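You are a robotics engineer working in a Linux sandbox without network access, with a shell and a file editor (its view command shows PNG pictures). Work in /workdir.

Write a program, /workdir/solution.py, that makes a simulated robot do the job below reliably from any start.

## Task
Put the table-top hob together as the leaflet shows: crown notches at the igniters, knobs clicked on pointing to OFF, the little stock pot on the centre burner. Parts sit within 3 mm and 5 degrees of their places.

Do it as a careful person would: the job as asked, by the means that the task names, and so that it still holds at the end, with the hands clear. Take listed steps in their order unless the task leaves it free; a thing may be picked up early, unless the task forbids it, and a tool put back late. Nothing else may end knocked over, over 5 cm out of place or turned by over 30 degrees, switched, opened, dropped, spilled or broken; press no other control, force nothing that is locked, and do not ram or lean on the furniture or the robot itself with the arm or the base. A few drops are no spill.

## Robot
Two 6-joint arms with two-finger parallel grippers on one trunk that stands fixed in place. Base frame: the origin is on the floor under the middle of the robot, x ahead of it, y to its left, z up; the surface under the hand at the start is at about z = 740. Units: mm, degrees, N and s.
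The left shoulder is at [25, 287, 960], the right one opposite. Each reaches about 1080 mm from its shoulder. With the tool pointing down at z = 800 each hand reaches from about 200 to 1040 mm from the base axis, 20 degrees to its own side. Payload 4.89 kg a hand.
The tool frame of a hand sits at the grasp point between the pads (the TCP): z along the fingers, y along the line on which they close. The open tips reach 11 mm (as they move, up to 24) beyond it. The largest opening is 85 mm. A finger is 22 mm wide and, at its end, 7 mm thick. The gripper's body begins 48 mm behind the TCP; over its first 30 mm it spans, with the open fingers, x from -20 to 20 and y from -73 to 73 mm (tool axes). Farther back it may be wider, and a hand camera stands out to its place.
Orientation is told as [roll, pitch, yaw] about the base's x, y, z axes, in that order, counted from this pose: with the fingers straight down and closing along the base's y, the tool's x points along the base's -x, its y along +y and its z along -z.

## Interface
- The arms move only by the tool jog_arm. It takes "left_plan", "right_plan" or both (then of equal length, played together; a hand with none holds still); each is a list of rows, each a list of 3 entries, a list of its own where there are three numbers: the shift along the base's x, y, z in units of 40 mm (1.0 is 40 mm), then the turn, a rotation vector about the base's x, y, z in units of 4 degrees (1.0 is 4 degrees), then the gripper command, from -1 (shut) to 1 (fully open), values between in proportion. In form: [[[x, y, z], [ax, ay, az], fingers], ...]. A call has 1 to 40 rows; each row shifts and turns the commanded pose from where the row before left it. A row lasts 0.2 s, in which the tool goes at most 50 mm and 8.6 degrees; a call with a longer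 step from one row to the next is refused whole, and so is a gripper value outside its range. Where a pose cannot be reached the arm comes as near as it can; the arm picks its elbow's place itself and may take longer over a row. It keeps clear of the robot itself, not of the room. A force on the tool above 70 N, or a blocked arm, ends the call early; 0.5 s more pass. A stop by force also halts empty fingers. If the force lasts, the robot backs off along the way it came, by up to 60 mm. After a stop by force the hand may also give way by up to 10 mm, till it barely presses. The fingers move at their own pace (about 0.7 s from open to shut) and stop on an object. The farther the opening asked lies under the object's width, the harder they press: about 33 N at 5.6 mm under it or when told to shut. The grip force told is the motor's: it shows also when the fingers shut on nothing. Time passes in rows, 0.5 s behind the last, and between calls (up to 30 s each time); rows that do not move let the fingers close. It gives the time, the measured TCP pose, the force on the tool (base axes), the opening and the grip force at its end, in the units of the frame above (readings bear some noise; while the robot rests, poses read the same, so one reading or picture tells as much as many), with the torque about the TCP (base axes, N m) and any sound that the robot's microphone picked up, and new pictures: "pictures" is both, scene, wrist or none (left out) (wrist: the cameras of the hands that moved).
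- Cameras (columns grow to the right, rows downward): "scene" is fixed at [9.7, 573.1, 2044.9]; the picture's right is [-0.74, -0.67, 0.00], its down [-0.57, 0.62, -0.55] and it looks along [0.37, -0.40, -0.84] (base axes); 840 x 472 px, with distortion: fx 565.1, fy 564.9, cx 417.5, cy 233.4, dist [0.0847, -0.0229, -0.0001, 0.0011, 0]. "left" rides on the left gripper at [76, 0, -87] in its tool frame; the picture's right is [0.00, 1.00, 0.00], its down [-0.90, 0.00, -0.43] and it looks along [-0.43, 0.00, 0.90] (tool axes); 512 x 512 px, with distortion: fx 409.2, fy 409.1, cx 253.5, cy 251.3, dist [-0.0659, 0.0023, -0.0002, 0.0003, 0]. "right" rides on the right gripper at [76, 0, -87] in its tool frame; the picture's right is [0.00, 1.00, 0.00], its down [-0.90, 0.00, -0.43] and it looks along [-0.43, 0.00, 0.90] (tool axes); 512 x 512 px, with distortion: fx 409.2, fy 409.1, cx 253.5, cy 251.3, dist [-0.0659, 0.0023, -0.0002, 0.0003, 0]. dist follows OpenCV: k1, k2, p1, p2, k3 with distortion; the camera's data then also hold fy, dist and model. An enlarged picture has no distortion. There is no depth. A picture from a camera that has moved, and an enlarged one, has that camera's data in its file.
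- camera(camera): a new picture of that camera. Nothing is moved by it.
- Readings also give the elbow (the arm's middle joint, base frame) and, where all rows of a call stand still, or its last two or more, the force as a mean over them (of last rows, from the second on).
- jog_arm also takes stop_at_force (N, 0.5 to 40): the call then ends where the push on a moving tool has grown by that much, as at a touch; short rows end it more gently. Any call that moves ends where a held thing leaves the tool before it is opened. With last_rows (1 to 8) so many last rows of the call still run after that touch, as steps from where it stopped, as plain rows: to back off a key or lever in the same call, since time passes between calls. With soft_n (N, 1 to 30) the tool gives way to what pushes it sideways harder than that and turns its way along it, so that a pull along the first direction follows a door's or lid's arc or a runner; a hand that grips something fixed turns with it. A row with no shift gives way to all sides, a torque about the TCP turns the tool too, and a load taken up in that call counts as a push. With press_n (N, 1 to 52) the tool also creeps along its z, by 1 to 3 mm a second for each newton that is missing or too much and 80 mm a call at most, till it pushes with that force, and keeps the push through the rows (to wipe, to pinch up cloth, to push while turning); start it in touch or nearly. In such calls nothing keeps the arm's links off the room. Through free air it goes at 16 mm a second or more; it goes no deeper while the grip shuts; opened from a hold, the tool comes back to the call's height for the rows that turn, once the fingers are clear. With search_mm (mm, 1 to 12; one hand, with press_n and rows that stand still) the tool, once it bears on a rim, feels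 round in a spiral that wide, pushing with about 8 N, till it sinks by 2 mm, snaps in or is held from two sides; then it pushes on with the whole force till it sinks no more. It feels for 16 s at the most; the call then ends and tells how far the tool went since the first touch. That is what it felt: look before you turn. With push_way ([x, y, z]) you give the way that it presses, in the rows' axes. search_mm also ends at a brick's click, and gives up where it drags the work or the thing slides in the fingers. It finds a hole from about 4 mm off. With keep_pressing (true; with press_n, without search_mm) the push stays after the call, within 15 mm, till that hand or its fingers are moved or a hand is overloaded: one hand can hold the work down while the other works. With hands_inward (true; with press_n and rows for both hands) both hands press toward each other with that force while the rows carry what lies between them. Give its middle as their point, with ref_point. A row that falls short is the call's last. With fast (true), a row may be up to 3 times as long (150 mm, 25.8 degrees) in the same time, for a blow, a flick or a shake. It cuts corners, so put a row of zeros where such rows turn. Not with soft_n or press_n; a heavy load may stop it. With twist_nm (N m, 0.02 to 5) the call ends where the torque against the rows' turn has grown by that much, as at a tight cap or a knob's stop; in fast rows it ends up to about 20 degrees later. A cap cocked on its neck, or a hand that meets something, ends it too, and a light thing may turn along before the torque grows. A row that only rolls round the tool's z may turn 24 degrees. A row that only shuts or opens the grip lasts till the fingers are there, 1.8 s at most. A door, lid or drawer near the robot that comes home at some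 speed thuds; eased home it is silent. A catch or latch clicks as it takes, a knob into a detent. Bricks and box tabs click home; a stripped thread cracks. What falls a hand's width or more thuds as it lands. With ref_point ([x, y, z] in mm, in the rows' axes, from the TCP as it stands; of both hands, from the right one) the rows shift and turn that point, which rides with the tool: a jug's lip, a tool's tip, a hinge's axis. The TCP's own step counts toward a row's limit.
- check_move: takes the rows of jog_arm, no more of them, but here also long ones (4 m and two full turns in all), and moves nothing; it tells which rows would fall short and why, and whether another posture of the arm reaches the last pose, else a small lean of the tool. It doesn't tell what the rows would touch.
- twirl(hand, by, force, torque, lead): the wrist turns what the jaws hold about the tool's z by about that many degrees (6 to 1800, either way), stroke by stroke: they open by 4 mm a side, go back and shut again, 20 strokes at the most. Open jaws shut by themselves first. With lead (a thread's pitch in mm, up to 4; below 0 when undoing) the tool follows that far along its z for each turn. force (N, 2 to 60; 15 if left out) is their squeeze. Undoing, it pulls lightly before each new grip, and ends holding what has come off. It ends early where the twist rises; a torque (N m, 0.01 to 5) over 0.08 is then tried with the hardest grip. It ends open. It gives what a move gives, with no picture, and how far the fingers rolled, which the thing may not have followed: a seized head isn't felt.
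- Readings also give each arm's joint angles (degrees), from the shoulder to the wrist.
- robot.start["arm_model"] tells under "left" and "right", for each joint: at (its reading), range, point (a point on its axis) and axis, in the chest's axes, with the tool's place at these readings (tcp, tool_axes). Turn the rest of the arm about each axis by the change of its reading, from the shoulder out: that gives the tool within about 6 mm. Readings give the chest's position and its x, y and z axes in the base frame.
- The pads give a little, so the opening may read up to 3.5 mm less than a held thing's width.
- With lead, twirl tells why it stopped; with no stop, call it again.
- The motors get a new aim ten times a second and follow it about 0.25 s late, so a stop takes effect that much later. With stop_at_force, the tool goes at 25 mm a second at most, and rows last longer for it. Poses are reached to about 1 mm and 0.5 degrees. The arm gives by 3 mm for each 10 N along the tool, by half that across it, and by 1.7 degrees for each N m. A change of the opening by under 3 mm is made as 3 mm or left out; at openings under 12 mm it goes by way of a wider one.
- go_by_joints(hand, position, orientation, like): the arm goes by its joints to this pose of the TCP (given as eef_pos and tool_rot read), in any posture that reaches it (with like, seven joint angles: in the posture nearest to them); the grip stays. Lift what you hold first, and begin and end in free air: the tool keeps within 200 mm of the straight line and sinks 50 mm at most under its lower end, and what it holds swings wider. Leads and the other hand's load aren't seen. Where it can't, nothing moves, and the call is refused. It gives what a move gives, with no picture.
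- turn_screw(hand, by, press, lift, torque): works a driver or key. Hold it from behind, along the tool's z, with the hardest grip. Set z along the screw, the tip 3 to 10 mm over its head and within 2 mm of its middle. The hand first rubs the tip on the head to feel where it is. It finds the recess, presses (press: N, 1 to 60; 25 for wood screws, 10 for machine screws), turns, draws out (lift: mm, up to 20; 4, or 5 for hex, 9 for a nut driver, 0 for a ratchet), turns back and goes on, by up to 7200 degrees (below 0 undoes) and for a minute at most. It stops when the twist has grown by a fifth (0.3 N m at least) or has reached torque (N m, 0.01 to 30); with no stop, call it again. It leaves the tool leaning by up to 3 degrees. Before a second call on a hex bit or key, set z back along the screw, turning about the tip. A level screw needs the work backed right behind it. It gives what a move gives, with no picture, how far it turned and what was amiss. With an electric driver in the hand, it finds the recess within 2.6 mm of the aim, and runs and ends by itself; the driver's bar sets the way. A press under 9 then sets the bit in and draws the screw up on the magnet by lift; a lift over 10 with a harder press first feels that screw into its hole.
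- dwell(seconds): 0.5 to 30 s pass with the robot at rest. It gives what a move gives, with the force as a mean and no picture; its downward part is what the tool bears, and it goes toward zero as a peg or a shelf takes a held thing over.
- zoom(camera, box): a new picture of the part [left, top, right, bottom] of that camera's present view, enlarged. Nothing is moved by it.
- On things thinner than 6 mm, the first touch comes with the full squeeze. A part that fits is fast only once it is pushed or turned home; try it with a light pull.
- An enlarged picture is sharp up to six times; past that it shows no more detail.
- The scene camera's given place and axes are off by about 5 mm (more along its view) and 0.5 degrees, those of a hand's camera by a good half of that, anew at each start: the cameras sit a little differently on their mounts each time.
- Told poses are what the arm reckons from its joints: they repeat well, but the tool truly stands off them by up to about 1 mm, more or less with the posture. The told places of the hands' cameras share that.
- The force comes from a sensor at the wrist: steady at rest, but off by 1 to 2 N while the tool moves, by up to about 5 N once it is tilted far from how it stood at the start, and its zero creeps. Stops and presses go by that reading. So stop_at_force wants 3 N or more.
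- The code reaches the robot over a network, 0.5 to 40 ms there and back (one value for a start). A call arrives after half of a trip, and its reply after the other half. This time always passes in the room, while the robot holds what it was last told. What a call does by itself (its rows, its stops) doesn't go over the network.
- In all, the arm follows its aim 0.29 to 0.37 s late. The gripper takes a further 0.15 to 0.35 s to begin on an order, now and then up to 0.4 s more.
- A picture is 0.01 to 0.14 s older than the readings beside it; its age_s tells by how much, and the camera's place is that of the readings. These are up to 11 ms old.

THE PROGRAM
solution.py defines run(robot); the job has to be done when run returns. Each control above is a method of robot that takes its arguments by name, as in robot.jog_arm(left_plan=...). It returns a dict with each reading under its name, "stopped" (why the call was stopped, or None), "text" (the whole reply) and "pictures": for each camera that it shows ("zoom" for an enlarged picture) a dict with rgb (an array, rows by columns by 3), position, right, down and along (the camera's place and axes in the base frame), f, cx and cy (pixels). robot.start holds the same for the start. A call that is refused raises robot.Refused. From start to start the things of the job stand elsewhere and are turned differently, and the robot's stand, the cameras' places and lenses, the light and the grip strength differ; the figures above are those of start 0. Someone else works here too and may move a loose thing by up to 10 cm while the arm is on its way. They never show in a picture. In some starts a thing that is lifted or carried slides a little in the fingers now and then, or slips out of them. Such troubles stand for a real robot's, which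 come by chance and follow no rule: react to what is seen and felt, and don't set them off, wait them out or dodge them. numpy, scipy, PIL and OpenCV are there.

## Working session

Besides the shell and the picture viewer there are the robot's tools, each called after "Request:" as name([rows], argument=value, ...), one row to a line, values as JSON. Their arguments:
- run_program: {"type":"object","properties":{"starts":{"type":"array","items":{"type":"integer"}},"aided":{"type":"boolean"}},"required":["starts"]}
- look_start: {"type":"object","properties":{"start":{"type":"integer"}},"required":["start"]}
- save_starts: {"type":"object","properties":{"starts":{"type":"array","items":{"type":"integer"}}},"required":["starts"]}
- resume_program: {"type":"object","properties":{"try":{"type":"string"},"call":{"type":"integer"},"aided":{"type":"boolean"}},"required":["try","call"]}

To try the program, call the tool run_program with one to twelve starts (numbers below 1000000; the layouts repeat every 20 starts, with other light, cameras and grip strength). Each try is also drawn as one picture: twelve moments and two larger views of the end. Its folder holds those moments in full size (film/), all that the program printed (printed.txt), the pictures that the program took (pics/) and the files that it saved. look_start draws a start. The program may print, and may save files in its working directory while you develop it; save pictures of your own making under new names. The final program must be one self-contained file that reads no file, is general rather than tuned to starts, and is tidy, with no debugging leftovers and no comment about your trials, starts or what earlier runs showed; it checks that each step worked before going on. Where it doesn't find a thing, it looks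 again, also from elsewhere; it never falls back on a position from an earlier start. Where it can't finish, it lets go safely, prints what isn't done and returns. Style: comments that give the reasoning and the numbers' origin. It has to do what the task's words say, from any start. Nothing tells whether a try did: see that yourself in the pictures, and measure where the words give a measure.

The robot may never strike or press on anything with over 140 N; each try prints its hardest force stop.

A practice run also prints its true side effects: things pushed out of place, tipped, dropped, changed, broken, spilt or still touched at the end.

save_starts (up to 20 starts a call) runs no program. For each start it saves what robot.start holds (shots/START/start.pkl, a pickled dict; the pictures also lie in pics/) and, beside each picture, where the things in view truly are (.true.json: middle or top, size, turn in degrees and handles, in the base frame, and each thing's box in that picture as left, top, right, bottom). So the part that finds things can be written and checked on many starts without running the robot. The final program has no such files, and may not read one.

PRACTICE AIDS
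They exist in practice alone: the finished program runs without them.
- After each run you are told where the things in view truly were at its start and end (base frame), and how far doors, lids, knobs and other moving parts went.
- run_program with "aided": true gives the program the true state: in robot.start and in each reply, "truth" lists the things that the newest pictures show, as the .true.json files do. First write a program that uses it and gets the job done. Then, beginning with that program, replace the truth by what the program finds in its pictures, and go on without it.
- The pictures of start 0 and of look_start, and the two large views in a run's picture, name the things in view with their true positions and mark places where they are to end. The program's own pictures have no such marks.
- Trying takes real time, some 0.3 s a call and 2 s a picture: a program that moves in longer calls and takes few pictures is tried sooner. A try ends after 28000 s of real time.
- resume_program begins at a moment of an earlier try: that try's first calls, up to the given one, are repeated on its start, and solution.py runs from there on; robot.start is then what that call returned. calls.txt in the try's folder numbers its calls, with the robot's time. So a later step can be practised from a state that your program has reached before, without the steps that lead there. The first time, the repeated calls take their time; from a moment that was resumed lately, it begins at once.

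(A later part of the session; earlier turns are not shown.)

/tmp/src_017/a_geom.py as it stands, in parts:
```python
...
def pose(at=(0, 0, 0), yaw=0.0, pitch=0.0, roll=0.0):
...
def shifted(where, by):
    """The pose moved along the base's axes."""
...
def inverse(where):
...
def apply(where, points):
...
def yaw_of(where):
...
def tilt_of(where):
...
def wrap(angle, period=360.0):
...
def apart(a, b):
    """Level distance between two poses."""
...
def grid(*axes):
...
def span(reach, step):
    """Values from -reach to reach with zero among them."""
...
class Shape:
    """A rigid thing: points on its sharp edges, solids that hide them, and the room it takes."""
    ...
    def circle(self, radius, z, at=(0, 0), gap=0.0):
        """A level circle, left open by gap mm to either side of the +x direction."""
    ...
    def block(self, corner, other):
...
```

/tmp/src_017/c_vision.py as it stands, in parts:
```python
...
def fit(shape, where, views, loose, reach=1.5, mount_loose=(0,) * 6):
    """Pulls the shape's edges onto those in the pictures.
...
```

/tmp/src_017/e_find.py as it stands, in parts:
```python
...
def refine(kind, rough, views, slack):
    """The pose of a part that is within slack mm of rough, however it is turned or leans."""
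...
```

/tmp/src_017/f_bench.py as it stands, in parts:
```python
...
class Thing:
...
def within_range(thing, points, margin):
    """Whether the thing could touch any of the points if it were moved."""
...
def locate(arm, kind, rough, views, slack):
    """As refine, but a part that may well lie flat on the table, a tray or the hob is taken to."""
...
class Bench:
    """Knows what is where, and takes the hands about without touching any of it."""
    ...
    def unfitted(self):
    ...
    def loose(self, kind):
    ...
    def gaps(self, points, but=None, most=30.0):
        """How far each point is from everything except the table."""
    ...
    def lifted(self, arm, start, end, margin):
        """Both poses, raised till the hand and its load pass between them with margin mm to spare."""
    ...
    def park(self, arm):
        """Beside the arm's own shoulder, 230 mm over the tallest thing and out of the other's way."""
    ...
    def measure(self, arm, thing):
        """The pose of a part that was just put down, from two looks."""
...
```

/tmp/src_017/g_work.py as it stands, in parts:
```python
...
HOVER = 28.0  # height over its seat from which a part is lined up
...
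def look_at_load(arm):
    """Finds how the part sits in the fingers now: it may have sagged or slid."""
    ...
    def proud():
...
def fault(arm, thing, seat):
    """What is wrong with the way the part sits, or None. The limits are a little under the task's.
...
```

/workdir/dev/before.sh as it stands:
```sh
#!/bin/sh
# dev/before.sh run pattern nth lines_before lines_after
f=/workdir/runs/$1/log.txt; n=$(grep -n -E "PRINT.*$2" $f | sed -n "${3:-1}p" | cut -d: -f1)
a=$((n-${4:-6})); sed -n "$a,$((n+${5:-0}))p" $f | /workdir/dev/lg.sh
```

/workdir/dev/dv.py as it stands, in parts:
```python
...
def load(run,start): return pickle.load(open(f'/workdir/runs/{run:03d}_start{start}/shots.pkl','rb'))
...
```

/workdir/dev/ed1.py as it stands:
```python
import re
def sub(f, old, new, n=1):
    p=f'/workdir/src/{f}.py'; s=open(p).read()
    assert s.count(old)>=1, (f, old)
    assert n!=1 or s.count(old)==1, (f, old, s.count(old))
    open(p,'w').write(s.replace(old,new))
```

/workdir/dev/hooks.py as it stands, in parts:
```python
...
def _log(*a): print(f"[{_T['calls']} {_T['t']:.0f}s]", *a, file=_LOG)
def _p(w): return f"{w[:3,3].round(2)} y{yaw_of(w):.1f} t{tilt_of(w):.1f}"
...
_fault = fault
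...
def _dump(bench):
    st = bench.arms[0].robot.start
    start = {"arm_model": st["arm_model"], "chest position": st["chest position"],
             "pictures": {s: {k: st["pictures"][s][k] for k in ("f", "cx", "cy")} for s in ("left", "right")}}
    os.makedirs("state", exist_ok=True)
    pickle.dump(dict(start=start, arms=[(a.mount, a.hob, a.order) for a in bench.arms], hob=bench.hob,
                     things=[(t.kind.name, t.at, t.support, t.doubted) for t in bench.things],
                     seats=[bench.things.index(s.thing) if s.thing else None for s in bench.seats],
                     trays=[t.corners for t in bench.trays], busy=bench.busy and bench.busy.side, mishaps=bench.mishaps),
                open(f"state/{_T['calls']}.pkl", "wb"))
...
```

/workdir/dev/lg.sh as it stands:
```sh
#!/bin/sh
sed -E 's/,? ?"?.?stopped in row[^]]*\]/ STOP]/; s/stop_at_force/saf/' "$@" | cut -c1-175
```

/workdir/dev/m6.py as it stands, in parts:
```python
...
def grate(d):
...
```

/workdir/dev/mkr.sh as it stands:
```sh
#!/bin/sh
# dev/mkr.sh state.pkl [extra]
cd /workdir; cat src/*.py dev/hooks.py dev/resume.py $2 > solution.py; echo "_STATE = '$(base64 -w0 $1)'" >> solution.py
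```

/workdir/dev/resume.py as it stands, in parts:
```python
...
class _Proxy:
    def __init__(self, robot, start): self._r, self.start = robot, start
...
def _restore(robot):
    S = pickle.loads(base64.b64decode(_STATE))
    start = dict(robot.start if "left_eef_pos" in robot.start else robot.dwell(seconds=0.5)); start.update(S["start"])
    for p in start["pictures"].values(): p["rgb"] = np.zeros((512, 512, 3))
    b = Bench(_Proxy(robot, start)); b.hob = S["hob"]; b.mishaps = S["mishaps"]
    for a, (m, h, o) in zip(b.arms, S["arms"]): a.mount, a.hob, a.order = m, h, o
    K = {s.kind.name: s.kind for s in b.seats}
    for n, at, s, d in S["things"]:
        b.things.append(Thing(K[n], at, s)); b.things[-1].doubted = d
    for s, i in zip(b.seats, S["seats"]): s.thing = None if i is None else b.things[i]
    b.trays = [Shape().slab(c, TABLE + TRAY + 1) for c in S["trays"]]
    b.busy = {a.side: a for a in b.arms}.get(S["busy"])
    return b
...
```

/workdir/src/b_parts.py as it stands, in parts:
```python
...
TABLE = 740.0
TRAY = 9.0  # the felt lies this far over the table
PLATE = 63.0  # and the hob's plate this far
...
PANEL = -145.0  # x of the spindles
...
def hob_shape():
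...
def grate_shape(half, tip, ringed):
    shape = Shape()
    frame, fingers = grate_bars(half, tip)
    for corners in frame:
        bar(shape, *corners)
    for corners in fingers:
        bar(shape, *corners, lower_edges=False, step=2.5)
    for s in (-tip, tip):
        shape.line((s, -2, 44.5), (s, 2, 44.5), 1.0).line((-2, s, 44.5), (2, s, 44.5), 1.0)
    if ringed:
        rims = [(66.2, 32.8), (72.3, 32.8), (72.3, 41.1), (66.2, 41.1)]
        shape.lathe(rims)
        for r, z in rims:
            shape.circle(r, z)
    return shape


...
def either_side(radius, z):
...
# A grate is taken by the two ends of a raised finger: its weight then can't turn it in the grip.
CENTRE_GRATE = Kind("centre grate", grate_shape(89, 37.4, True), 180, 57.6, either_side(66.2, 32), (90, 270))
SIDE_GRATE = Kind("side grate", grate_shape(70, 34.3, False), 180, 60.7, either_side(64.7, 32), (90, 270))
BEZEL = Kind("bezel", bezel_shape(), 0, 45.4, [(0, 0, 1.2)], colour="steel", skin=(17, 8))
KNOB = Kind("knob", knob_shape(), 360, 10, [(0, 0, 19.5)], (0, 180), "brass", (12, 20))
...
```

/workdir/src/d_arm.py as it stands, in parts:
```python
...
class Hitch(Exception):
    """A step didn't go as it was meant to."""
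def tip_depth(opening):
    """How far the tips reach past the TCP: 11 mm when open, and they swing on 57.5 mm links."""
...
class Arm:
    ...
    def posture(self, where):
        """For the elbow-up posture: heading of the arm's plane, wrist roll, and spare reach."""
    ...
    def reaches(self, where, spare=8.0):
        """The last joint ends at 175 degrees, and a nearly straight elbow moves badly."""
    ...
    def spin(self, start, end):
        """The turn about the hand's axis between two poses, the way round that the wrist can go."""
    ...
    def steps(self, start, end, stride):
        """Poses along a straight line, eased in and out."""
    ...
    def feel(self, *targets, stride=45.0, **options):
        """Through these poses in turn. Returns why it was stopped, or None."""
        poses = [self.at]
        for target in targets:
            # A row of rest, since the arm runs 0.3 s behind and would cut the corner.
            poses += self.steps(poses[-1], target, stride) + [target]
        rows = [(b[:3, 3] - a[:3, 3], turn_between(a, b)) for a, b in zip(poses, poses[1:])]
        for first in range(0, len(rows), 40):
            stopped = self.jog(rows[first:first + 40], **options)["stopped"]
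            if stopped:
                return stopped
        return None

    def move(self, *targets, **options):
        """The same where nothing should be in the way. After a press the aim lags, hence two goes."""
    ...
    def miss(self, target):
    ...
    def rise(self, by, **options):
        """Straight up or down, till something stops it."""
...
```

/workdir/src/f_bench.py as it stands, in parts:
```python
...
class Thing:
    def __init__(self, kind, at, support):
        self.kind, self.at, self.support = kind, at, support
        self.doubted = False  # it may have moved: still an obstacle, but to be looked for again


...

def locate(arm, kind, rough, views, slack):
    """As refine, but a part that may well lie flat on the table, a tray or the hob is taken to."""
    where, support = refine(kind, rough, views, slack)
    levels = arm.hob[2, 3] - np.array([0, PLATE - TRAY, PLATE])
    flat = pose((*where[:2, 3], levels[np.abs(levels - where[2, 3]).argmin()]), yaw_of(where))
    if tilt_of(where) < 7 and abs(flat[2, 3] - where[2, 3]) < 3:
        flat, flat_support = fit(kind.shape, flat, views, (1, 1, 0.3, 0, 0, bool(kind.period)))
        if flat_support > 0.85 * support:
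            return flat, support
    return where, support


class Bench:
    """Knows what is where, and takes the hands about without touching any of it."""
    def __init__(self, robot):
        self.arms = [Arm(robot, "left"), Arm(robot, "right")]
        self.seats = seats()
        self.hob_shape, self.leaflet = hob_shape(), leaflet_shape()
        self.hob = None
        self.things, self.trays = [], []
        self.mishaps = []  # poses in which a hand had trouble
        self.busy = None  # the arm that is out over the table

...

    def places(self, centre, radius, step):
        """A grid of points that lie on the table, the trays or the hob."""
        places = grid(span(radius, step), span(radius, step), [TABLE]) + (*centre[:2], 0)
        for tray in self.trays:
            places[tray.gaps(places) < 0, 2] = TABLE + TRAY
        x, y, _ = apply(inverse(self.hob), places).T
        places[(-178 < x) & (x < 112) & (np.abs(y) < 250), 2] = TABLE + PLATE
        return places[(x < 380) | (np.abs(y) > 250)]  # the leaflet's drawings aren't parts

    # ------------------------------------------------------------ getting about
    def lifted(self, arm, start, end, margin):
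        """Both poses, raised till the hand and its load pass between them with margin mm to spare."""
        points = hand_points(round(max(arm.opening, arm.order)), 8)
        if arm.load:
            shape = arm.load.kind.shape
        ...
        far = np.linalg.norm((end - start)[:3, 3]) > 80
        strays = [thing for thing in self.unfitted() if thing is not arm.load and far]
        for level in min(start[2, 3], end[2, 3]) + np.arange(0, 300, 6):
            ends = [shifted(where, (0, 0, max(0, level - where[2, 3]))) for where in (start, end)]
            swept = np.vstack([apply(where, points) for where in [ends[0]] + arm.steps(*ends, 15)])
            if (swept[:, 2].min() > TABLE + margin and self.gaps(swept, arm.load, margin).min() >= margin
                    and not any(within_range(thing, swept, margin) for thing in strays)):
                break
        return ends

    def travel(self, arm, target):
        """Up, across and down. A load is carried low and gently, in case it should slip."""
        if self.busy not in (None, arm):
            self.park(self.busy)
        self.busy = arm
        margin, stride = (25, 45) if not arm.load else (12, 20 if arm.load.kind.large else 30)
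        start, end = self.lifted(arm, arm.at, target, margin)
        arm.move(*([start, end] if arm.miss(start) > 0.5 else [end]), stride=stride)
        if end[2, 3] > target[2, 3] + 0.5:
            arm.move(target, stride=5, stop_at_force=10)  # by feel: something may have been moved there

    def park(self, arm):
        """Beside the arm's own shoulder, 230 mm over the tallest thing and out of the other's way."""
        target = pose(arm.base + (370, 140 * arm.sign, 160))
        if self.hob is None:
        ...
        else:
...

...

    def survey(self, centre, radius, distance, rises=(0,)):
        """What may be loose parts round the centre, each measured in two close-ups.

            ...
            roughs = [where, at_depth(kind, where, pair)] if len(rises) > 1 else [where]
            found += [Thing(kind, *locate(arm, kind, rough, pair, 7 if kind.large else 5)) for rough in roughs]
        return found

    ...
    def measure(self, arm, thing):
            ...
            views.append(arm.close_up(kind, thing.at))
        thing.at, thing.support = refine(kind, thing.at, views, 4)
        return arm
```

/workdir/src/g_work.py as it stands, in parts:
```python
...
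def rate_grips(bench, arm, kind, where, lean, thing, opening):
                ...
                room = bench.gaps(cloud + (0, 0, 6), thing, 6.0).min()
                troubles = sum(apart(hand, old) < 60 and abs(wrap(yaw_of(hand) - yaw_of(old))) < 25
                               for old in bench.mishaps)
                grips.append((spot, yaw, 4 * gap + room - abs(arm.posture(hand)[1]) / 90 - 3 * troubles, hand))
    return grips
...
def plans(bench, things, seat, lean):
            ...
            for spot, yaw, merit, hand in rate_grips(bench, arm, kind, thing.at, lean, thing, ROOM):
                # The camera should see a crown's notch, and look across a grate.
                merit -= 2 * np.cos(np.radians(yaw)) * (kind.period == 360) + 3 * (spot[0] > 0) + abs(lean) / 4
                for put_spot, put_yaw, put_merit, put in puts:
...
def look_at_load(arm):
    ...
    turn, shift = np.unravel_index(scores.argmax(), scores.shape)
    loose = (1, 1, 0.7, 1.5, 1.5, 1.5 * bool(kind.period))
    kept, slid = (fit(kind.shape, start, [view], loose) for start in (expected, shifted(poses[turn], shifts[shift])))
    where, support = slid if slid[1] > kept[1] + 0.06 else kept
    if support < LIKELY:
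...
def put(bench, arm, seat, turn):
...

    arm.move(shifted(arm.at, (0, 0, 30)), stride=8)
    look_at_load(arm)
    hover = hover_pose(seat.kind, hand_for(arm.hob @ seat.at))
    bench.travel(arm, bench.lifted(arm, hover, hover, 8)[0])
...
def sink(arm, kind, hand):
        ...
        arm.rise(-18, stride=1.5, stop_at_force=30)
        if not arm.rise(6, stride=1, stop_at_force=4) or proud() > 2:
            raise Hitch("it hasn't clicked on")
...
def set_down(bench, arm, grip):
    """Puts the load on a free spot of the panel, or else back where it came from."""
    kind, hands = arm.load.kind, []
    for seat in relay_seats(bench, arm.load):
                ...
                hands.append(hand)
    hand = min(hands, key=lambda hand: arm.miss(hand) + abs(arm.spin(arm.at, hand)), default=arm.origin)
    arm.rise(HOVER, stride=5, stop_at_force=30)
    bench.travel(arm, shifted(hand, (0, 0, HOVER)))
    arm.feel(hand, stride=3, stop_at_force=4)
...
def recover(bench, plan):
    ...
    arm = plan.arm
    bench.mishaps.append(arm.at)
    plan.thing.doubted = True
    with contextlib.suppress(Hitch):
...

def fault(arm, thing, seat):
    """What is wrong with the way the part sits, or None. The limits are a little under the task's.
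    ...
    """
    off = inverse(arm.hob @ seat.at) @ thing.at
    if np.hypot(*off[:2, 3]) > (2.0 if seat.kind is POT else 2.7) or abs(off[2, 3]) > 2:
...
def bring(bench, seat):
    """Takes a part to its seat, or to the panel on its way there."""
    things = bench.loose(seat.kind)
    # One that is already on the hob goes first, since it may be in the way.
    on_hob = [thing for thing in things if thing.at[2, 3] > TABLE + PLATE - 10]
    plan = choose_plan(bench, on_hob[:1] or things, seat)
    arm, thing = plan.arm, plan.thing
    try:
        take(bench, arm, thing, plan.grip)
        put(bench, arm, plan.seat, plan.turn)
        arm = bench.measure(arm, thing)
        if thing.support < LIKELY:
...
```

```bash
cd /workdir; cat > /tmp/e.py <<'E'
exec(open('/workdir/dev/ed1.py').read())
sub('f_bench','''def locate(arm, kind, rough, views, slack):
    """As refine, but a part that may well lie flat on the table, a tray or the hob is taken to."""
    where, support = refine(kind, rough, views, slack)
    levels = arm.hob[2, 3] - np.array([0, PLATE - TRAY, PLATE])
    flat = pose((*where[:2, 3], levels[np.abs(levels - where[2, 3]).argmin()]), yaw_of(where))
    if tilt_of(where) < 7 and abs(flat[2, 3] - where[2, 3]) < 3:
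        flat, flat_support = fit(kind.shape, flat, views, (1, 1, 0.3, 0, 0, bool(kind.period)))
        if flat_support > 0.85 * support:
            return flat, support
    return where, support


''','')
sub('f_bench','''    def places(self, centre, radius, step):
        """A grid of points that lie on the table, the trays or the hob."""
        places = grid(span(radius, step), span(radius, step), [TABLE]) + (*centre[:2], 0)
        for tray in self.trays:
            places[tray.gaps(places) < 0, 2] = TABLE + TRAY
        x, y, _ = apply(inverse(self.hob), places).T
        places[(-178 < x) & (x < 112) & (np.abs(y) < 250), 2] = TABLE + PLATE
        return places[(x < 380) | (np.abs(y) > 250)]  # the leaflet's drawings aren't parts
''','''    def ground(self, points):
        """The points of the table, the trays or the hob's plate that lie under these."""
        points = points * (1, 1, 0) + (0, 0, TABLE)
        for tray in self.trays:
            points[tray.gaps(points) < 0, 2] = TABLE + TRAY
        points[self.hob_shape.solids[0](apply(inverse(self.hob), points) * (1, 1, 0) - (0, 0, 1)), 2] = TABLE + PLATE
        return points

    def places(self, centre, radius, step):
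        """A grid of spots where a part may lie. The leaflet is left out: its drawings aren't parts."""
        places = self.ground(grid(span(radius, step), span(radius, step), [0]) + centre)
        x, y, _ = apply(inverse(self.hob), places).T
        return places[(x < 380) | (np.abs(y) > 250)]
''')
sub('f_bench','''        strays = [thing for thing in self.unfitted() if thing is not arm.load and far]
        for level in min(start[2, 3], end[2, 3]) + np.arange(0, 300, 6):
            ends = [shifted(where, (0, 0, max(0, level - where[2, 3]))) for where in (start, end)]
            swept = np.vstack([apply(where, points) for where in [ends[0]] + arm.steps(*ends, 15)])
            if (swept[:, 2].min() > TABLE + margin and self.gaps(swept, arm.load, margin).min() >= margin
                    and not any(within_range(thing, swept, margin) for thing in strays)):
                break
        return ends

    def travel(self, arm, target):
        """Up, across and down. A load is carried low and gently, in case it should slip."""
        if self.busy not in (None, arm):
            self.park(self.busy)
        self.busy = arm
        margin, stride = (25, 45) if not arm.load else (12, 20 if arm.load.kind.large else 30)
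        start, end = self.lifted(arm, arm.at, target, margin)
        arm.move(*([start, end] if arm.miss(start) > 0.5 else [end]), stride=stride)
        if end[2, 3] > target[2, 3] + 0.5:
            arm.move(target, stride=5, stop_at_force=10)  # by feel: something may have been moved there
''','''        # Loose things may have been moved. A load doesn't go high for the tall ones: it could fall.
        strays = [thing for thing in self.unfitted()
                  if far and thing is not arm.load and not (arm.load and thing.kind.large)]
        for level in min(start[2, 3], end[2, 3]) + np.arange(0, 300, 6):
            ends = [shifted(where, (0, 0, max(0, level - where[2, 3]))) for where in (start, end)]
            swept = np.vstack([apply(where, points) for where in [ends[0]] + arm.steps(*ends, 15)])
            if swept[:, 2].min() > TABLE + margin and self.gaps(swept, arm.load, margin).min() >= margin:
                topmost = not all(arm.reaches(shifted(where, (0, 0, 6)), 2) for where in ends)
                if topmost or not any(within_range(thing, swept, margin) for thing in strays):
                    break
        return ends

    def route(self, arm, target):
        """The corners of the way on which a small load is least over anything but flat ground.

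        If it slips there, it lands upright and free. It goes up onto the hob only at the hob's side,
        and then along the panel, or before, over or behind the burners.
        """
        radius = arm.load.kind.shape.radius
        rim = Shape().circle(radius, 7.5).points  # over the rails, which hardly tip it
        start, end = arm.at @ arm.held, target @ arm.held
        (_, y0, z0), (x1, y1, z1) = apply(inverse(self.hob), [start[:3, 3], end[:3, 3]])
        turned = [hand @ arm.held for hand in arm.steps(arm.at, target, 15)]

        def corner(x, y):
            point = apply(self.hob, (x, y, min(z0, z1)))
            near = min(turned, key=lambda where: np.linalg.norm(where[:3, 3] - point))
            return shifted(near, point - near[:3, 3])

        def risk(way):
            middles = np.vstack([np.linspace(a[:3, 3], b[:3, 3], int(apart(a, b) / 8) + 1)
                                 for a, b in zip(way, way[1:])])
            rims = self.ground(middles)[:, None] + rim
            uneven = self.gaps(rims.reshape(-1, 3), arm.load, 1.0).reshape(len(middles), -1).min(1) < 0
            return len(middles) + 4 * uneven.sum() + 8 * (len(way) == 2 and abs(y0) > 250)

        side = np.clip(y0, -270 - radius, 270 + radius)
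        ways = [[start, corner(x, side), corner(x, y1), end] for x in (PANEL + 8, -75, x1, 80)]
        ways = [way for way in ways if all(arm.reaches(where @ inverse(arm.held), 4) for where in way[1:3])]
        return [where @ inverse(arm.held) for where in min(ways + [[start, end]], key=risk)]

    def travel(self, arm, target):
        """Up, across and down. A load is carried low and gently, in case it should slip."""
        if self.busy not in (None, arm):
            self.park(self.busy)
        self.busy = arm
        margin, stride = (25, 45) if not arm.load else (12, 20 if arm.load.kind.large else 30)
        winding = arm.load and not arm.load.kind.large and apart(arm.at, target) > 80
        corners = self.route(arm, target) if winding else [arm.at, target]
        way = [where for leg in zip(corners, corners[1:]) for where in self.lifted(arm, *leg, margin)]
        arm.move(*way, stride=stride)
        if way[-1][2, 3] > target[2, 3] + 0.5:
            arm.move(target, stride=5, stop_at_force=10)  # by feel: something may have been moved there
''')
sub('d_arm','''        for target in targets:
            # A row of rest, since the arm runs 0.3 s behind and would cut the corner.
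            poses += self.steps(poses[-1], target, stride) + [target]
''','''        for target in targets:
            if target is targets[-1] or not np.allclose(target, poses[-1], atol=0.01):
                # A row of rest, since the arm runs 0.3 s behind and would cut the corner.
                poses += self.steps(poses[-1], target, stride) + [target]
''')
sub('f_bench','''        """Beside the arm's own shoulder, 230 mm over the tallest thing and out of the other's way."""
        target = pose(arm.base + (370, 140 * arm.sign, 160))''','''        """Out to the arm's own side, 280 mm over the tallest thing and clear of the other's reach."""
        target = pose(arm.base + (260, 300 * arm.sign, 190), 30 * arm.sign)''')
sub('f_bench','''    def survey(self, centre''','''    def locate(self, arm, kind, rough, views, slack):
        """As refine, but a part that may well lie flat on the ground or in a seat is taken to."""
        where, support = refine(kind, rough, views, slack)
        levels = [0, TRAY - PLATE, -PLATE] + [seat.at[2, 3] for seat in self.seats if seat.kind is kind]
        level = min(arm.hob[2, 3] + np.array(levels), key=lambda level: abs(level - where[2, 3]))
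        if tilt_of(where) < 7 and abs(level - where[2, 3]) < 3:
            flat = pose((*where[:2, 3], level), yaw_of(where))
            flat, flat_support = fit(kind.shape, flat, views, (1, 1, 0.3, 0, 0, bool(kind.period)))
            if flat_support > 0.85 * support:
                return flat, support
        return where, support

    def survey(self, centre''')
sub('f_bench','''            found += [Thing(kind, *locate(arm, kind, rough, pair, 7 if kind.large else 5)) for rough in roughs]''',
'''            for rough in roughs:
                found.append(Thing(kind, *self.locate(arm, kind, rough, pair, 7 if kind.large else 5)))''')
sub('f_bench','''refine(kind, thing.at, views, 4)''','''self.locate(arm, kind, thing.at, views, 4)''')
sub('f_bench','''  # poses in which a hand had trouble''','''  # which hand had trouble, and in what pose''')
# work
sub('g_work','''                troubles = sum(apart(hand, old) < 60 and abs(wrap(yaw_of(hand) - yaw_of(old))) < 25
                               for old in bench.mishaps)
                grips.append((spot, yaw, 4 * gap + room - abs(arm.posture(hand)[1]) / 90 - 3 * troubles, hand))''',
'''                troubles = sum(1 + 2 * (abs(wrap(yaw_of(hand) - yaw_of(old))) < 25)
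                               for which, old in bench.mishaps if which is arm and apart(hand, old) < 60)
                grips.append((spot, yaw, 4 * gap + room - abs(arm.posture(hand)[1]) / 90 - troubles, hand))''')
sub('g_work','''                # The camera should see a crown's notch, and look across a grate.
                merit -= 2 * np.cos(np.radians(yaw)) * (kind.period == 360) + 3 * (spot[0] > 0) + abs(lean) / 4''',
'''                # The camera should see a crown's notch.
                merit -= 2 * np.cos(np.radians(yaw)) * (kind.period == 360) + abs(lean) / 4''')
sub('g_work','''    loose = (1, 1, 0.7, 1.5, 1.5, 1.5 * bool(kind.period))
    kept, slid = (fit(kind.shape, start, [view], loose) for start in (expected, shifted(poses[turn], shifts[shift])))
''','''    # One picture hardly tells a small part's lean from a shift, so it counts only if it shows plainly.
    kept, slid = (fit(kind.shape, start, [view], (1, 1, 0.7, lean, lean, 1.5 * bool(kind.period)))
                  for start, lean in ((expected, 1.5 * kind.large), (shifted(poses[turn], shifts[shift]), 1.5)))
''')
sub('g_work','''        if not arm.rise(6, stride=1, stop_at_force=4) or proud() > 2:''','''        if not arm.rise(24, stride=1, stop_at_force=4) or proud() > 2:''')
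sub('g_work','''    arm.move(shifted(arm.at, (0, 0, 30)), stride=8)
    look_at_load(arm)
''','''    def depth():
        return seat.kind.shape.top - apply(inverse(arm.held), (0, 0, -tip_depth(seat.kind.width)))[2]

    taken = depth()
    arm.move(shifted(arm.at, (0, 0, 30)), stride=8)
    look_at_load(arm)
    if depth() < 0.55 * taken:
        raise Hitch("it hangs by its edge")
''')
sub('g_work','''    """Puts the load on a free spot of the panel, or else back where it came from."""
    kind, hands = arm.load.kind, []''','''    """Puts the load on a free spot of the panel or back where it came from, whichever is nearer."""
    kind, hands = arm.load.kind, [arm.origin]''')
sub('g_work','''abs(arm.spin(arm.at, hand)), default=arm.origin)
    arm.rise(HOVER, stride=5, stop_at_force=30)
''','''abs(arm.spin(arm.at, hand)))
    if apart(arm.at, hand) > 5:
        arm.rise(HOVER, stride=5, stop_at_force=30)
''')
sub('g_work','''    bench.mishaps.append(arm.at)
''','''    bench.mishaps += [(arm, arm.at), (arm, plan.thing.at @ plan.grip)]
''')
sub('g_work','''    things = bench.loose(seat.kind)
''','''    things = bench.loose(seat.kind)
    for thing in things:
        if seat.kind is not KNOB and not fault(bench, thing, seat):  # it fell into place; a knob needs its push
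            seat.thing = thing
            return
''')
sub('g_work','''def fault(arm, thing, seat):''','''def fault(bench, thing, seat):''')
sub('g_work','''    off = inverse(arm.hob @ seat.at) @ thing.at''','''    off = inverse(bench.arms[thing.seen_by].hob @ seat.at) @ thing.at''')
E
python /tmp/e.py; grep -n "Thing(" src/*.py dev/resume.py
```

```text
src/f_bench.py:265:                found.append(Thing(kind, *self.locate(arm, kind, rough, pair, 7 if kind.large else 5)))
dev/resume.py:16:        b.things.append(Thing(K[n], at, s)); b.things[-1].doubted = d
```

```bash
cd /workdir; cat > /tmp/e.py <<'E'
exec(open('/workdir/dev/ed1.py').read())
sub('g_work','def fault(bench, thing, seat):','def fault(thing, seat):')
sub('g_work','bench.arms[thing.seen_by].hob @ seat.at','thing.hob @ seat.at')
sub('g_work','not fault(bench, thing, seat):','not fault(thing, seat):')
sub('g_work','fault(arm, thing, seat)','fault(thing, seat)')
sub('g_work','        arm = bench.measure(arm, thing)','        bench.measure(arm, thing)')
sub('f_bench','''    def __init__(self, kind, at, support):
        self.kind, self.at, self.support = kind, at, support
''','''    def __init__(self, kind, at, support, hob):
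        self.kind, self.at, self.support = kind, at, support
        self.hob = hob  # as the arm that measured the thing finds it
''')
sub('f_bench','''                found.append(Thing(kind, *self.locate(arm, kind, rough, pair, 7 if kind.large else 5)))''',
'''                where, support = self.locate(arm, kind, rough, pair, 7 if kind.large else 5)
                found.append(Thing(kind, where, support, arm.hob))''')
sub('f_bench','''views, 4)
        return arm
''','''views, 4)
        thing.hob = arm.hob
''')
E
python /tmp/e.py; python - <<'E'
p='/workdir/dev/hooks.py'; s=open(p).read()
s=s.replace('''def fault(arm, thing, seat):
    f = _fault(arm, thing, seat); _log("RESULT", seat.name, _p(inverse(arm.hob @ seat.at) @ thing.at), f"s{thing.support:.2f}", f); return f''','''def fault(thing, seat):
    f = _fault(thing, seat)
    if apart(thing.at, thing.hob @ seat.at) < 30: _log("RESULT", seat.name, _p(inverse(thing.hob @ seat.at) @ thing.at), f"s{thing.support:.2f}", f)
    return f
_route = Bench.route
def _rt(self, arm, target):
    w = _route(self, arm, target); _log("  route", [(inverse(self.hob) @ c @ arm.held)[:3, 3].round() for c in w]); return w
Bench.route = _rt''')
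s=s.replace('mishaps=bench.mishaps)','mishaps=[(a.side, m) for a, m in bench.mishaps])')
open(p,'w').write(s)
p='/workdir/dev/resume.py'; s=open(p).read()
s=s.replace('Thing(K[n], at, s)','Thing(K[n], at, s, b.hob)').replace('b.mishaps = S["mishaps"]','b.mishaps = [(b.arms[m[0] == "right"], m[1]) for m in S["mishaps"] if isinstance(m, tuple)]')
open(p,'w').write(s)
E
grep -n "PLAN" runs/017_start8/log.txt | cut -c1-120; sh dev/before.sh 017_start8 "right knob" 1 8 0
```

```text
234:[257 386s] PLAN big crown -> big crown right [-147.68  346.76  -54.91] y-39.6 t0.2 grip [-28.99 -28.99  35.75] y135.
255:[278 432s] PLAN inner crown -> inner crown left [118.42 416.95 -52.42] y0.1 t0.2 grip [ 0.    0.   33.74] y0.0 t0.0 
277:[301 480s] PLAN medium crown -> medium crown right [  22.5  -332.48  -53.98] y-130.0 t0.2 grip [ 0.    0.   31.75] y
297:[322 528s] PLAN small crown -> small crown right [  22.48 -426.55  -54.09] y69.9 t0.2 grip [ 0.    0.   33.47] y180.
319:[345 586s] PLAN ring cover -> ring cover left [ 24.39 372.55 -54.35] y0.1 t0.2 grip [ 0.   40.   29.85] y0.0 t0.0 tu
339:[366 629s] PLAN inner cover -> inner cover left [118.73 331.43 -55.29] y-0.3 t9.2 grip [ 0.    0.   28.72] y-60.0 t0
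359:[386 668s] PLAN medium cover -> medium cover right [ 107.15 -426.4   -54.2 ] y0.1 t0.2 grip [ 0.    0.   23.41] y-15
381:[409 717s] PLAN small cover -> small cover right [ 107.11 -332.3   -54.19] y-0.0 t0.2 grip [ 0.    0.   25.28] y0.0 
403:[431 765s] PLAN left grate -> left grate left [237.51  24.38 -53.41] y0.3 t0.2 grip [-45.     0.    56.25] y0.0 t0.0
424:[453 813s] PLAN middle grate -> middle grate right [ 237.08 -174.25  -53.46] y-0.0 t0.2 grip [-48.     0.    56.25] 
447:[477 871s] PLAN right grate -> right grate left [275.52 283.   -61.  ] y80.9 t0.2 grip [ 0.   45.   56.25] y-90.0 t0
468:[499 926s] PLAN left bezel -> left bezel right [  61.2  -539.2   -63.12] y0.1 t0.2 grip [ 0.   0.  23.7] y0.0 t0.0 t
491:[523 982s] PLAN middle bezel -> middle bezel right [-132.56 -450.65  -54.32] y0.1 t0.2 grip [ 0.   0.  23.7] y0.0 t0
513:[545 1028s] PLAN right bezel -> right bezel right [-119.12 -541.33  -63.38] y0.1 t0.2 grip [ 0.   0.  23.7] y-15.0 t
549:[591 1121s] PLAN left knob -> left knob left [-183.09 -375.73  -56.9 ] y137.8 t22.6 grip [ 0.   0.  43.8] y180.0 t0.
580:[629 1205s] PLAN left knob -> left knob right [-119.59 -317.47  -54.24] y-91.1 t0.2 grip [ 0.   0.  43.8] y180.0 t0.
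602:[651 1249s] PLAN middle knob -> middle knob right [ -74.54 -474.59  -54.09] y-4.1 t0.2 grip [ 0.   0.  43.8] y0.0 t0
626:[675 1298s] PLAN right knob -> right knob left [-182.84 -375.76  -56.37] y137.9 t22.4 grip [ 0.   0.  43.8] y180.0 t
642:[689 1325s] PLAN right knob -> right knob left [-183.14 -375.93  -56.14] y138.2 t21.9 grip [ 0.   0.  43.8] y0.0 t0.
658:[703 1364s] PLAN right knob -> right knob left [-183.15 -375.88  -56.9 ] y138.3 t22.2 grip [ 0.   0.  43.8] y180.0 t
673:[717 1398s] PLAN right knob -> right knob left [-182.89 -376.21  -57.07] y138.3 t22.1 grip [ 0.   0.  43.8] y0.0 t0.
689:[731 1435s] PLAN right knob -> right knob left [-183.08 -376.16  -56.93] y138.3 t22.2 grip [ 0.   0.  43.8] y180.0 t
704:[745 1471s] PLAN right knob -> right knob left [-183.07 -376.06  -56.76] y138.3 t22.1 grip [ 0.   0.  43.8] y0.0 t0.
720:[759 1509s] PLAN right knob -> right knob left [-183.   -376.12  -56.53] y138.2 t22.1 grip [ 0.   0.  43.8] y180.0 t
736:[773 1545s] PLAN right knob -> right knob left [-183.07 -376.11  -56.88] y138.3 t22.2 grip [ 0.   0.  43.8] y0.0 t0.
[669 1287s]   jog right 9 {'saf': 4} [-143.77   -0.67   54.86] y0.0 t0.9 F [-1.5, 0.4, -0.9] w 10.0 [ STOP]
[669 1287s]   SUNK knob off [ 0.28 -0.34 -3.84] [-0.3 -0.3 -0.1]
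[670 1288s]   jog right 2 {} [-143.77   -0.67   54.86] y0.0 t0.9 F [-1.0, 0.8, 0.4] w 15.9 []
[675 1298s]   refine knob [673, 675] [-144.12   -0.47    5.2 ] y-0.1 t0.4 -> [-145.     -0.27    8.75] y-0.0 t0.7 s0.64
[675 1298s] RESULT middle knob [ 0.   -0.27 -0.25] y-0.0 t0.7 s0.64 None
[675 1298s] PLAN right knob -> right knob left [-182.84 -375.76  -56.37] y137.9 t22.4 grip [ 0.   0.  43.8] y180.0 t0.0 turn 0 merit 15.8 cpu 0.1
[677 1309s]   jog left 26 {} [-219.58 -321.71   54.91] y-39.4 t21.1 F [-0.3, 1.0, -1.0] w 21.3 ['left hand out of reach, approached as far as the arm can: row 23 (row 23: the 
[678 1310s]   jog left 5 {} [-218.98 -321.71   55.11] y-39.4 t21.1 F [-0.5, 0.2, -1.0] w 21.3 ['left hand out of reach, approached as far as the arm can: row 1 (row 1: the arm
[679 1312s] PRINT right knob: the hand fell short
```

```bash
cd /workdir; ls runs/017_start8/state | tr '\n' ' '; sh dev/mkr.sh runs/017_start8/state/431.pkl
```

```text
257.pkl 278.pkl 301.pkl 322.pkl 345.pkl 36.pkl 366.pkl 386.pkl 409.pkl 431.pkl 453.pkl 477.pkl 499.pkl 523.pkl 545.pkl 567.pkl 591.pkl 595.pkl 629.pkl 651.pkl 675.pkl 679.pkl 689.pkl 693.pkl 703.pkl 707.pkl 717.pkl 721.pkl 731.pkl 735.pkl 745.pkl 749.pkl 759.pkl 763.pkl 773.pkl 
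```

Request:
resume_program(try="017_start8", call=431)

```text
start 8: the program ran to its end; ended at 1123 s after 181 calls; force stops 0; side effects: none; picture: runs/018_start8/film.png
truly, at the start (base frame, mm): table-top hob middle [555.0, -30.0, 781.0], turned -90.0 degrees; small burner crown middle [610.0, -457.0, 758.0], turned -20.0 degrees; small burner cover middle [695.0, -363.0, 755.0], turned -90.0 degrees; medium burner crown middle [610.0, -363.0, 758.0], turned 140.0 degrees; medium burner cover middle [695.0, -457.0, 755.0], turned -90.0 degrees; big burner crown middle [441.0, 315.0, 758.0], turned -130.0 degrees; ring burner cover middle [613.0, 340.0, 755.0], turned -90.0 degrees; inner burner crown middle [707.0, 385.0, 758.0], turned -90.0 degrees; inner burner cover middle [707.0, 300.0, 755.0], turned -90.0 degrees; side grate middle [863.0, 251.0, 767.0], turned 170.0 degrees; ringed centre grate middle [825.0, -205.0, 771.0], turned -90.0 degrees; side grate middle [825.0, -8.0, 771.0], turned -90.0 degrees; knob bezel middle [455.0, -481.0, 753.0], turned -6.0 degrees; knob bezel middle [649.0, -570.0, 744.0], turned 180.0 degrees; knob bezel middle [468.0, -572.0, 744.0], turned -87.0 degrees; little stock pot middle [853.0, -441.0, 803.0], turned -98.0 degrees
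truly, at the end (base frame, mm): table-top hob middle [555.0, -30.0, 781.0], turned -90.0 degrees; small burner crown middle [588.0, 137.0, 816.0], turned -90.0 degrees; small burner cover middle [588.0, 137.0, 826.0], turned -60.0 degrees; medium burner crown middle [588.0, -197.0, 816.0], turned -90.0 degrees; medium burner cover middle [588.0, -197.0, 826.0], turned -90.0 degrees; big burner crown middle [588.0, -30.0, 816.0], turned -90.0 degrees; ring burner cover middle [588.0, -30.0, 826.0], turned -103.0 degrees; inner burner crown middle [588.0, -30.0, 821.0], turned -104.0 degrees; inner burner cover middle [588.0, -30.0, 831.0], turned -74.0 degrees; side grate middle [863.0, 251.0, 767.0], turned 170.0 degrees; ringed centre grate middle [827.0, -205.0, 771.0], turned -90.0 degrees; side grate middle [588.0, 138.0, 825.0], turned -90.0 degrees; knob bezel middle [455.0, -481.0, 753.0], turned -6.0 degrees; knob bezel middle [649.0, -570.0, 744.0], turned 180.0 degrees; knob bezel middle [468.0, -572.0, 744.0], turned -87.0 degrees; little stock pot middle [853.0, -441.0, 803.0], turned -98.0 degrees
middle grate: the grip isn't of the right width
middle grate: the grip isn't of the right width
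middle grate: the grip isn't of the right width
middle grate: the grip isn't of the right width
middle grate: the grip isn't of the right width
middle grate: the grip isn't of the right width
middle grate: the grip isn't of the right width
middle grate: the grip isn't of the right width
```

```bash
cd /workdir; grep -v -E "cand|refine|fit locate" runs/018_start8/log.txt | head -40 | sh dev/lg.sh; grep -E "jog (left|right) 2 \{\}" runs/018_start8/log.txt | sh dev/lg.sh | sed -n '5,20p'
```

```text
[0 0s] SURVEY [ -0. 400. -54.] (220, 420, (0,))
[6 778s] SURVEY [250. 400. -54.] (220, 420, (0,))
[11 790s] SURVEY [240. 100. -54.] (220, 420, (0,))
[16 803s] SURVEY [ 260. -300.  -54.] (220, 420, (0,))
[22 818s] SURVEY [ -20. -430.  -54.] (220, 420, (0,))
[27 826s]   FOUND knob [-182.67 -375.75  -56.01] y138.1 t22.5 s0.65
[27 826s] PLAN left grate -> left grate right [237.51  24.38 -53.41] y0.3 t0.2 grip [-64.7   0.   50.7] y90.0 t0.0 turn 0 merit 18.7 cpu 0.3
[29 834s]   fit take [29] [237.6   22.16 -53.27] y-0.0 t0.2 d [ 0.08 -2.22  0.14] [-0.1 -0.1 -0.3] s0.85
[30 838s]   jog right 13 {'saf': 6} [172.73  21.02  11.64] y90.5 t0.4 F [-0.5, 0.4, -0.2] w 72.4 []
[31 840s]   jog right 7 {'saf': 6} [172.37  22.53  -2.86] y90.0 t0.7 F [-0.7, 0.2, 0.7] w 72.4 []
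[32 842s]   jog right 2 {} [172.07  22.43  -2.86] y89.9 t0.6 F [-1.3, 0.1, 1.1] w 63.7 []
[34 844s]   fit <genexpr> [34] [237.33  22.46 -24.47] y0.2 t0.4 d [-0.21 -0.06 -0.25] [0.  0.3 0.4] s0.77
[34 844s]   fit <genexpr> [34] [237.3   22.55 -24.56] y0.3 t0.5 d [-0.25  0.04  0.65] [-0.   0.4  0.4] s0.77
[34 844s]   held [  0.21 -65.07 -50.98] y-89.6 t0.6 moved [-0.05  0.21 -0.25] [ 0.3 -0.   0.4]
[36 852s]   jog right 6 {'saf': 10} [-65.45 167.76  78.77] y89.2 t1.0 F [-0.5, 0.5, -5.2] w 63.7 []
[37 852s]   fit <genexpr> [37] [  0.72 166.45  29.  ] y-0.5 t0.5 d [ 0.51 -0.02  0.43] [-0.1 -0.1 -0.2] s0.90
[37 852s]   fit <genexpr> [37] [  0.59 166.89  28.68] y-0.3 t0.4 d [ 0.37 -0.57  1.13] [-0.1  0.   0.1] s0.77
[37 852s]   held [  0.2  -65.58 -50.55] y-89.8 t0.5 moved [-0.02 -0.51  0.43] [-0.1  0.1 -0.2]
[39 856s]   jog right 7 {'saf': 10} [-65.94 167.36  77.97] y89.7 t0.6 F [-0.5, 0.6, -4.8] w 63.7 []
[40 858s]   jog right 5 {'saf': 6} [-66.52 167.16  69.16] y89.7 t0.2 F [-0.4, 0.6, -4.7] w 63.7 []
[41 859s]   jog right 5 {'saf': 6} [-65.4  167.37  61.87] y90.2 t0.7 F [-0.8, 0.7, -5.0] w 63.7 []
[41 859s]   goal [-65.82 167.4   50.24] y89.8 t0.5 now off [ 0.46 -0.03 11.62] [ 0.1 -0.4  0.5]
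[42 862s]   jog right 11 {'saf': 4} [-66.36 167.27  50.86] y89.7 t0.3 F [-1.0, 0.4, -4.2] w 63.7 [ STOP]
[42 862s]   SUNK side grate off [-0.54 -0.13  0.62] [ 0.1  0.1 -0.1]
[43 863s]   jog right 2 {} [-65.86 167.87  50.87] y89.7 t0.3 F [-0.5, 0.4, -0.2] w 70.5 []
[48 875s] RESULT left grate [-0.88  0.68 -0.  ] y-0.3 t0.2 s0.89 None
[48 875s] PLAN middle grate -> middle grate right [ 237.08 -174.25  -53.46] y-0.0 t0.2 grip [-66.2    0.    51.41] y90.0 t0.0 turn 0 merit 18.4 cpu 0.3
[50 879s]   fit take [50] [ 236.86 -174.98  -52.98] y-0.0 t0.3 d [-0.22 -0.72  0.48] [-0.3  0.1 -0. ] s0.80
[51 882s]   jog right 13 {'saf': 6} [ 170.98 -174.18   12.86] y89.9 t0.4 F [-0.9, 0.1, 0.2] w 69.1 []
[52 884s]   jog right 7 {'saf': 6} [ 170.53 -174.28   -1.54] y89.9 t0.4 F [-1.0, 0.4, -0.2] w 69.1 []
[53 886s]   jog right 2 {} [ 170.03 -174.38   -1.74] y89.9 t0.3 F [0.0, 1.0, -0.1] w 60.8 []
[54 888s]   jog right 2 {} [ 170.83 -174.88   -1.64] y89.9 t0.3 F [-0.8, 0.8, -0.5] w 67.2 []
[56 892s] PRINT middle grate: the grip isn't of the right width
[56 892s] SURVEY [ 237. -175.  -53.] (150.0, 420, (0, 15, 30, 45))
[65 904s]   FOUND centre grate [ 237.01 -174.66  -53.41] y0.0 t0.2 s0.75
[65 904s] PLAN middle grate -> middle grate right [ 237.01 -174.66  -53.41] y0.0 t0.2 grip [66.2  -0.   51.41] y90.0 t0.0 turn 0 merit 18.3 cpu 0.3
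[67 911s]   jog right 7 {'saf': 10} [ 302.95 -174.05   58.27] y90.0 t0.4 F [-0.3, 0.4, -0.3] w 69.1 []
[68 911s]   fit take [68] [ 237.39 -175.01  -52.79] y0.0 t0.3 d [ 0.38 -0.35  0.62] [-0.3  0.   0. ] s0.77
[69 914s]   jog right 13 {'saf': 6} [ 303.19 -174.64   12.97] y90.0 t0.4 F [-1.1, 0.7, 0.3] w 69.1 []
[70 916s]   jog right 7 {'saf': 6} [ 303.43 -174.93   -1.03] y90.0 t0.4 F [-0.7, 0.5, -0.6] w 69.1 []
[71 918s]   jog right 2 {} [ 303.43 -174.93   -1.13] y90.0 t0.3 F [-1.5, 0.5, 1.7] w 60.8 []
[72 920s]   jog right 2 {} [ 303.53 -174.93   -1.03] y90.0 t0.3 F [-0.9, 0.8, 0.1] w 67.2 []
[89 955s]   jog right 2 {} [ 303.73 -174.33   -0.73] y-90.2 t0.7 F [-0.4, 0.9, 0.3] w 60.8 []
[90 956s]   jog right 2 {} [ 303.43 -175.13   -1.43] y-90.2 t0.2 F [-1.0, 1.1, 0.1] w 67.2 []
[106 985s]   jog right 2 {} [ 171.53 -175.27   -0.84] y-89.9 t0.4 F [-0.9, 0.8, 0.2] w 60.8 []
[107 987s]   jog right 2 {} [ 172.03 -174.37   -0.93] y-90.0 t0.4 F [-0.6, 0.7, 0.1] w 67.2 []
[124 1014s]   jog right 2 {} [ 171.63 -174.47   -1.24] y90.2 t0.4 F [-0.8, 0.9, 1.2] w 60.8 []
[125 1016s]   jog right 2 {} [ 171.63 -174.47   -1.14] y90.2 t0.4 F [-0.4, 0.9, -0.2] w 67.2 []
[142 1046s]   jog right 2 {} [ 304.63 -174.73   -0.83] y89.9 t0.5 F [-1.4, 0.8, -0.3] w 60.8 []
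[143 1047s]   jog right 2 {} [ 304.63 -174.73   -0.83] y89.9 t0.5 F [-0.9, 0.6, -0.3] w 67.2 []
[160 1082s]   jog right 2 {} [ 305.33 -174.43   -0.83] y-90.2 t0.7 F [-0.3, 0.3, 0.9] w 60.8 []
[161 1083s]   jog right 2 {} [ 305.43 -174.33   -0.83] y-90.2 t0.2 F [-0.5, 0.7, -0.6] w 67.2 []
[177 1112s]   jog right 2 {} [ 172.53 -174.17   -1.43] y-89.8 t0.3 F [0.2, 1.2, -0.5] w 60.8 []
[178 1114s]   jog right 2 {} [ 172.53 -174.27   -1.43] y-89.8 t0.3 F [-0.8, 0.9, -0.5] w 67.2 []
```

```bash
cd /workdir; cat > /tmp/e.py <<'E'
exec(open('/workdir/dev/ed1.py').read())
sub('b_parts','180, 57.6, either_side(66.2, 32)','180, 60.8, either_side(67.8, 32)')
sub('b_parts','180, 60.7, either_side(64.7, 32)','180, 63.7, either_side(66.2, 32)')
sub('b_parts','''    if ringed:
''','''    for s in (-1, 1):  # the posts under the fingers
        shape.block((s * 86, -3.1, 22), (s * 98.3, 3.1, 39))
        shape.block((-3.1, s * (half - 13), 22), (3.1, s * (half - 0.5), 39))
    if ringed:
''')
E
python /tmp/e.py; sh dev/mkr.sh runs/018_start8/state/48.pkl; head -c 600 runs/018_start8/calls.txt | head -3; sed -n '430,436p;478,482p' runs/018_start8/calls.txt | cut -c1-100
```

```text
1 2.3 s jog_arm
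2 4.1 s jog_arm
3 4.1 s zoom
430 764.8 s jog_arm
431 764.8 s zoom
432 770.5 s jog_arm
433 773.0 s jog_arm
434 773.0 s zoom
435 773.3 s zoom
436 778.5 s jog_arm
478 875.2 s jog_arm
479 875.2 s zoom
480 878.8 s jog_arm
481 878.8 s zoom
482 882.1 s jog_arm
```

Request:
resume_program(try="018_start8", call=479)

```text
start 8: the program ran to its end; ended at 1588 s after 307 calls; force stops 0; side effects: none; picture: runs/019_start8/film.png
truly, at the start (base frame, mm): table-top hob middle [555.0, -30.0, 781.0], turned -90.0 degrees; small burner crown middle [610.0, -457.0, 758.0], turned -20.0 degrees; small burner cover middle [695.0, -363.0, 755.0], turned -90.0 degrees; medium burner crown middle [610.0, -363.0, 758.0], turned 140.0 degrees; medium burner cover middle [695.0, -457.0, 755.0], turned -90.0 degrees; big burner crown middle [441.0, 315.0, 758.0], turned -130.0 degrees; ring burner cover middle [613.0, 340.0, 755.0], turned -90.0 degrees; inner burner crown middle [707.0, 385.0, 758.0], turned -90.0 degrees; inner burner cover middle [707.0, 300.0, 755.0], turned -90.0 degrees; side grate middle [863.0, 251.0, 767.0], turned 170.0 degrees; ringed centre grate middle [825.0, -205.0, 771.0], turned -90.0 degrees; side grate middle [825.0, -8.0, 771.0], turned -90.0 degrees; knob bezel middle [455.0, -481.0, 753.0], turned -6.0 degrees; knob bezel middle [649.0, -570.0, 744.0], turned 180.0 degrees; knob bezel middle [468.0, -572.0, 744.0], turned -87.0 degrees; little stock pot middle [853.0, -441.0, 803.0], turned -98.0 degrees
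truly, at the end (base frame, mm): table-top hob middle [555.0, -30.0, 781.0], turned -90.0 degrees; small burner crown middle [588.0, 137.0, 816.0], turned -90.0 degrees; small burner cover middle [588.0, 137.0, 826.0], turned -60.0 degrees; medium burner crown middle [588.0, -197.0, 816.0], turned -90.0 degrees; medium burner cover middle [588.0, -197.0, 826.0], turned -90.0 degrees; big burner crown middle [588.0, -30.0, 816.0], turned -90.0 degrees; ring burner cover middle [588.0, -30.0, 826.0], turned -103.0 degrees; inner burner crown middle [588.0, -30.0, 821.0], turned -104.0 degrees; inner burner cover middle [588.0, -30.0, 831.0], turned -74.0 degrees; side grate middle [589.0, -197.0, 825.0], turned 90.0 degrees; ringed centre grate middle [589.0, -30.0, 825.0], turned -90.0 degrees; side grate middle [588.0, 138.0, 825.0], turned -90.0 degrees; knob bezel middle [444.0, -30.0, 807.0], turned 24.0 degrees; knob bezel middle [443.0, 137.0, 807.0], turned -165.0 degrees; knob bezel middle [443.0, -197.0, 807.0], turned -58.0 degrees; little stock pot middle [853.0, -441.0, 803.0], turned -98.0 degrees
left knob: the hand fell short
right knob: the hand fell short
right knob: the hand fell short
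right knob: the hand fell short
right knob: the hand fell short
right knob: the hand fell short
right knob: the hand fell short
right knob: the hand fell short
right knob: the hand fell short
```

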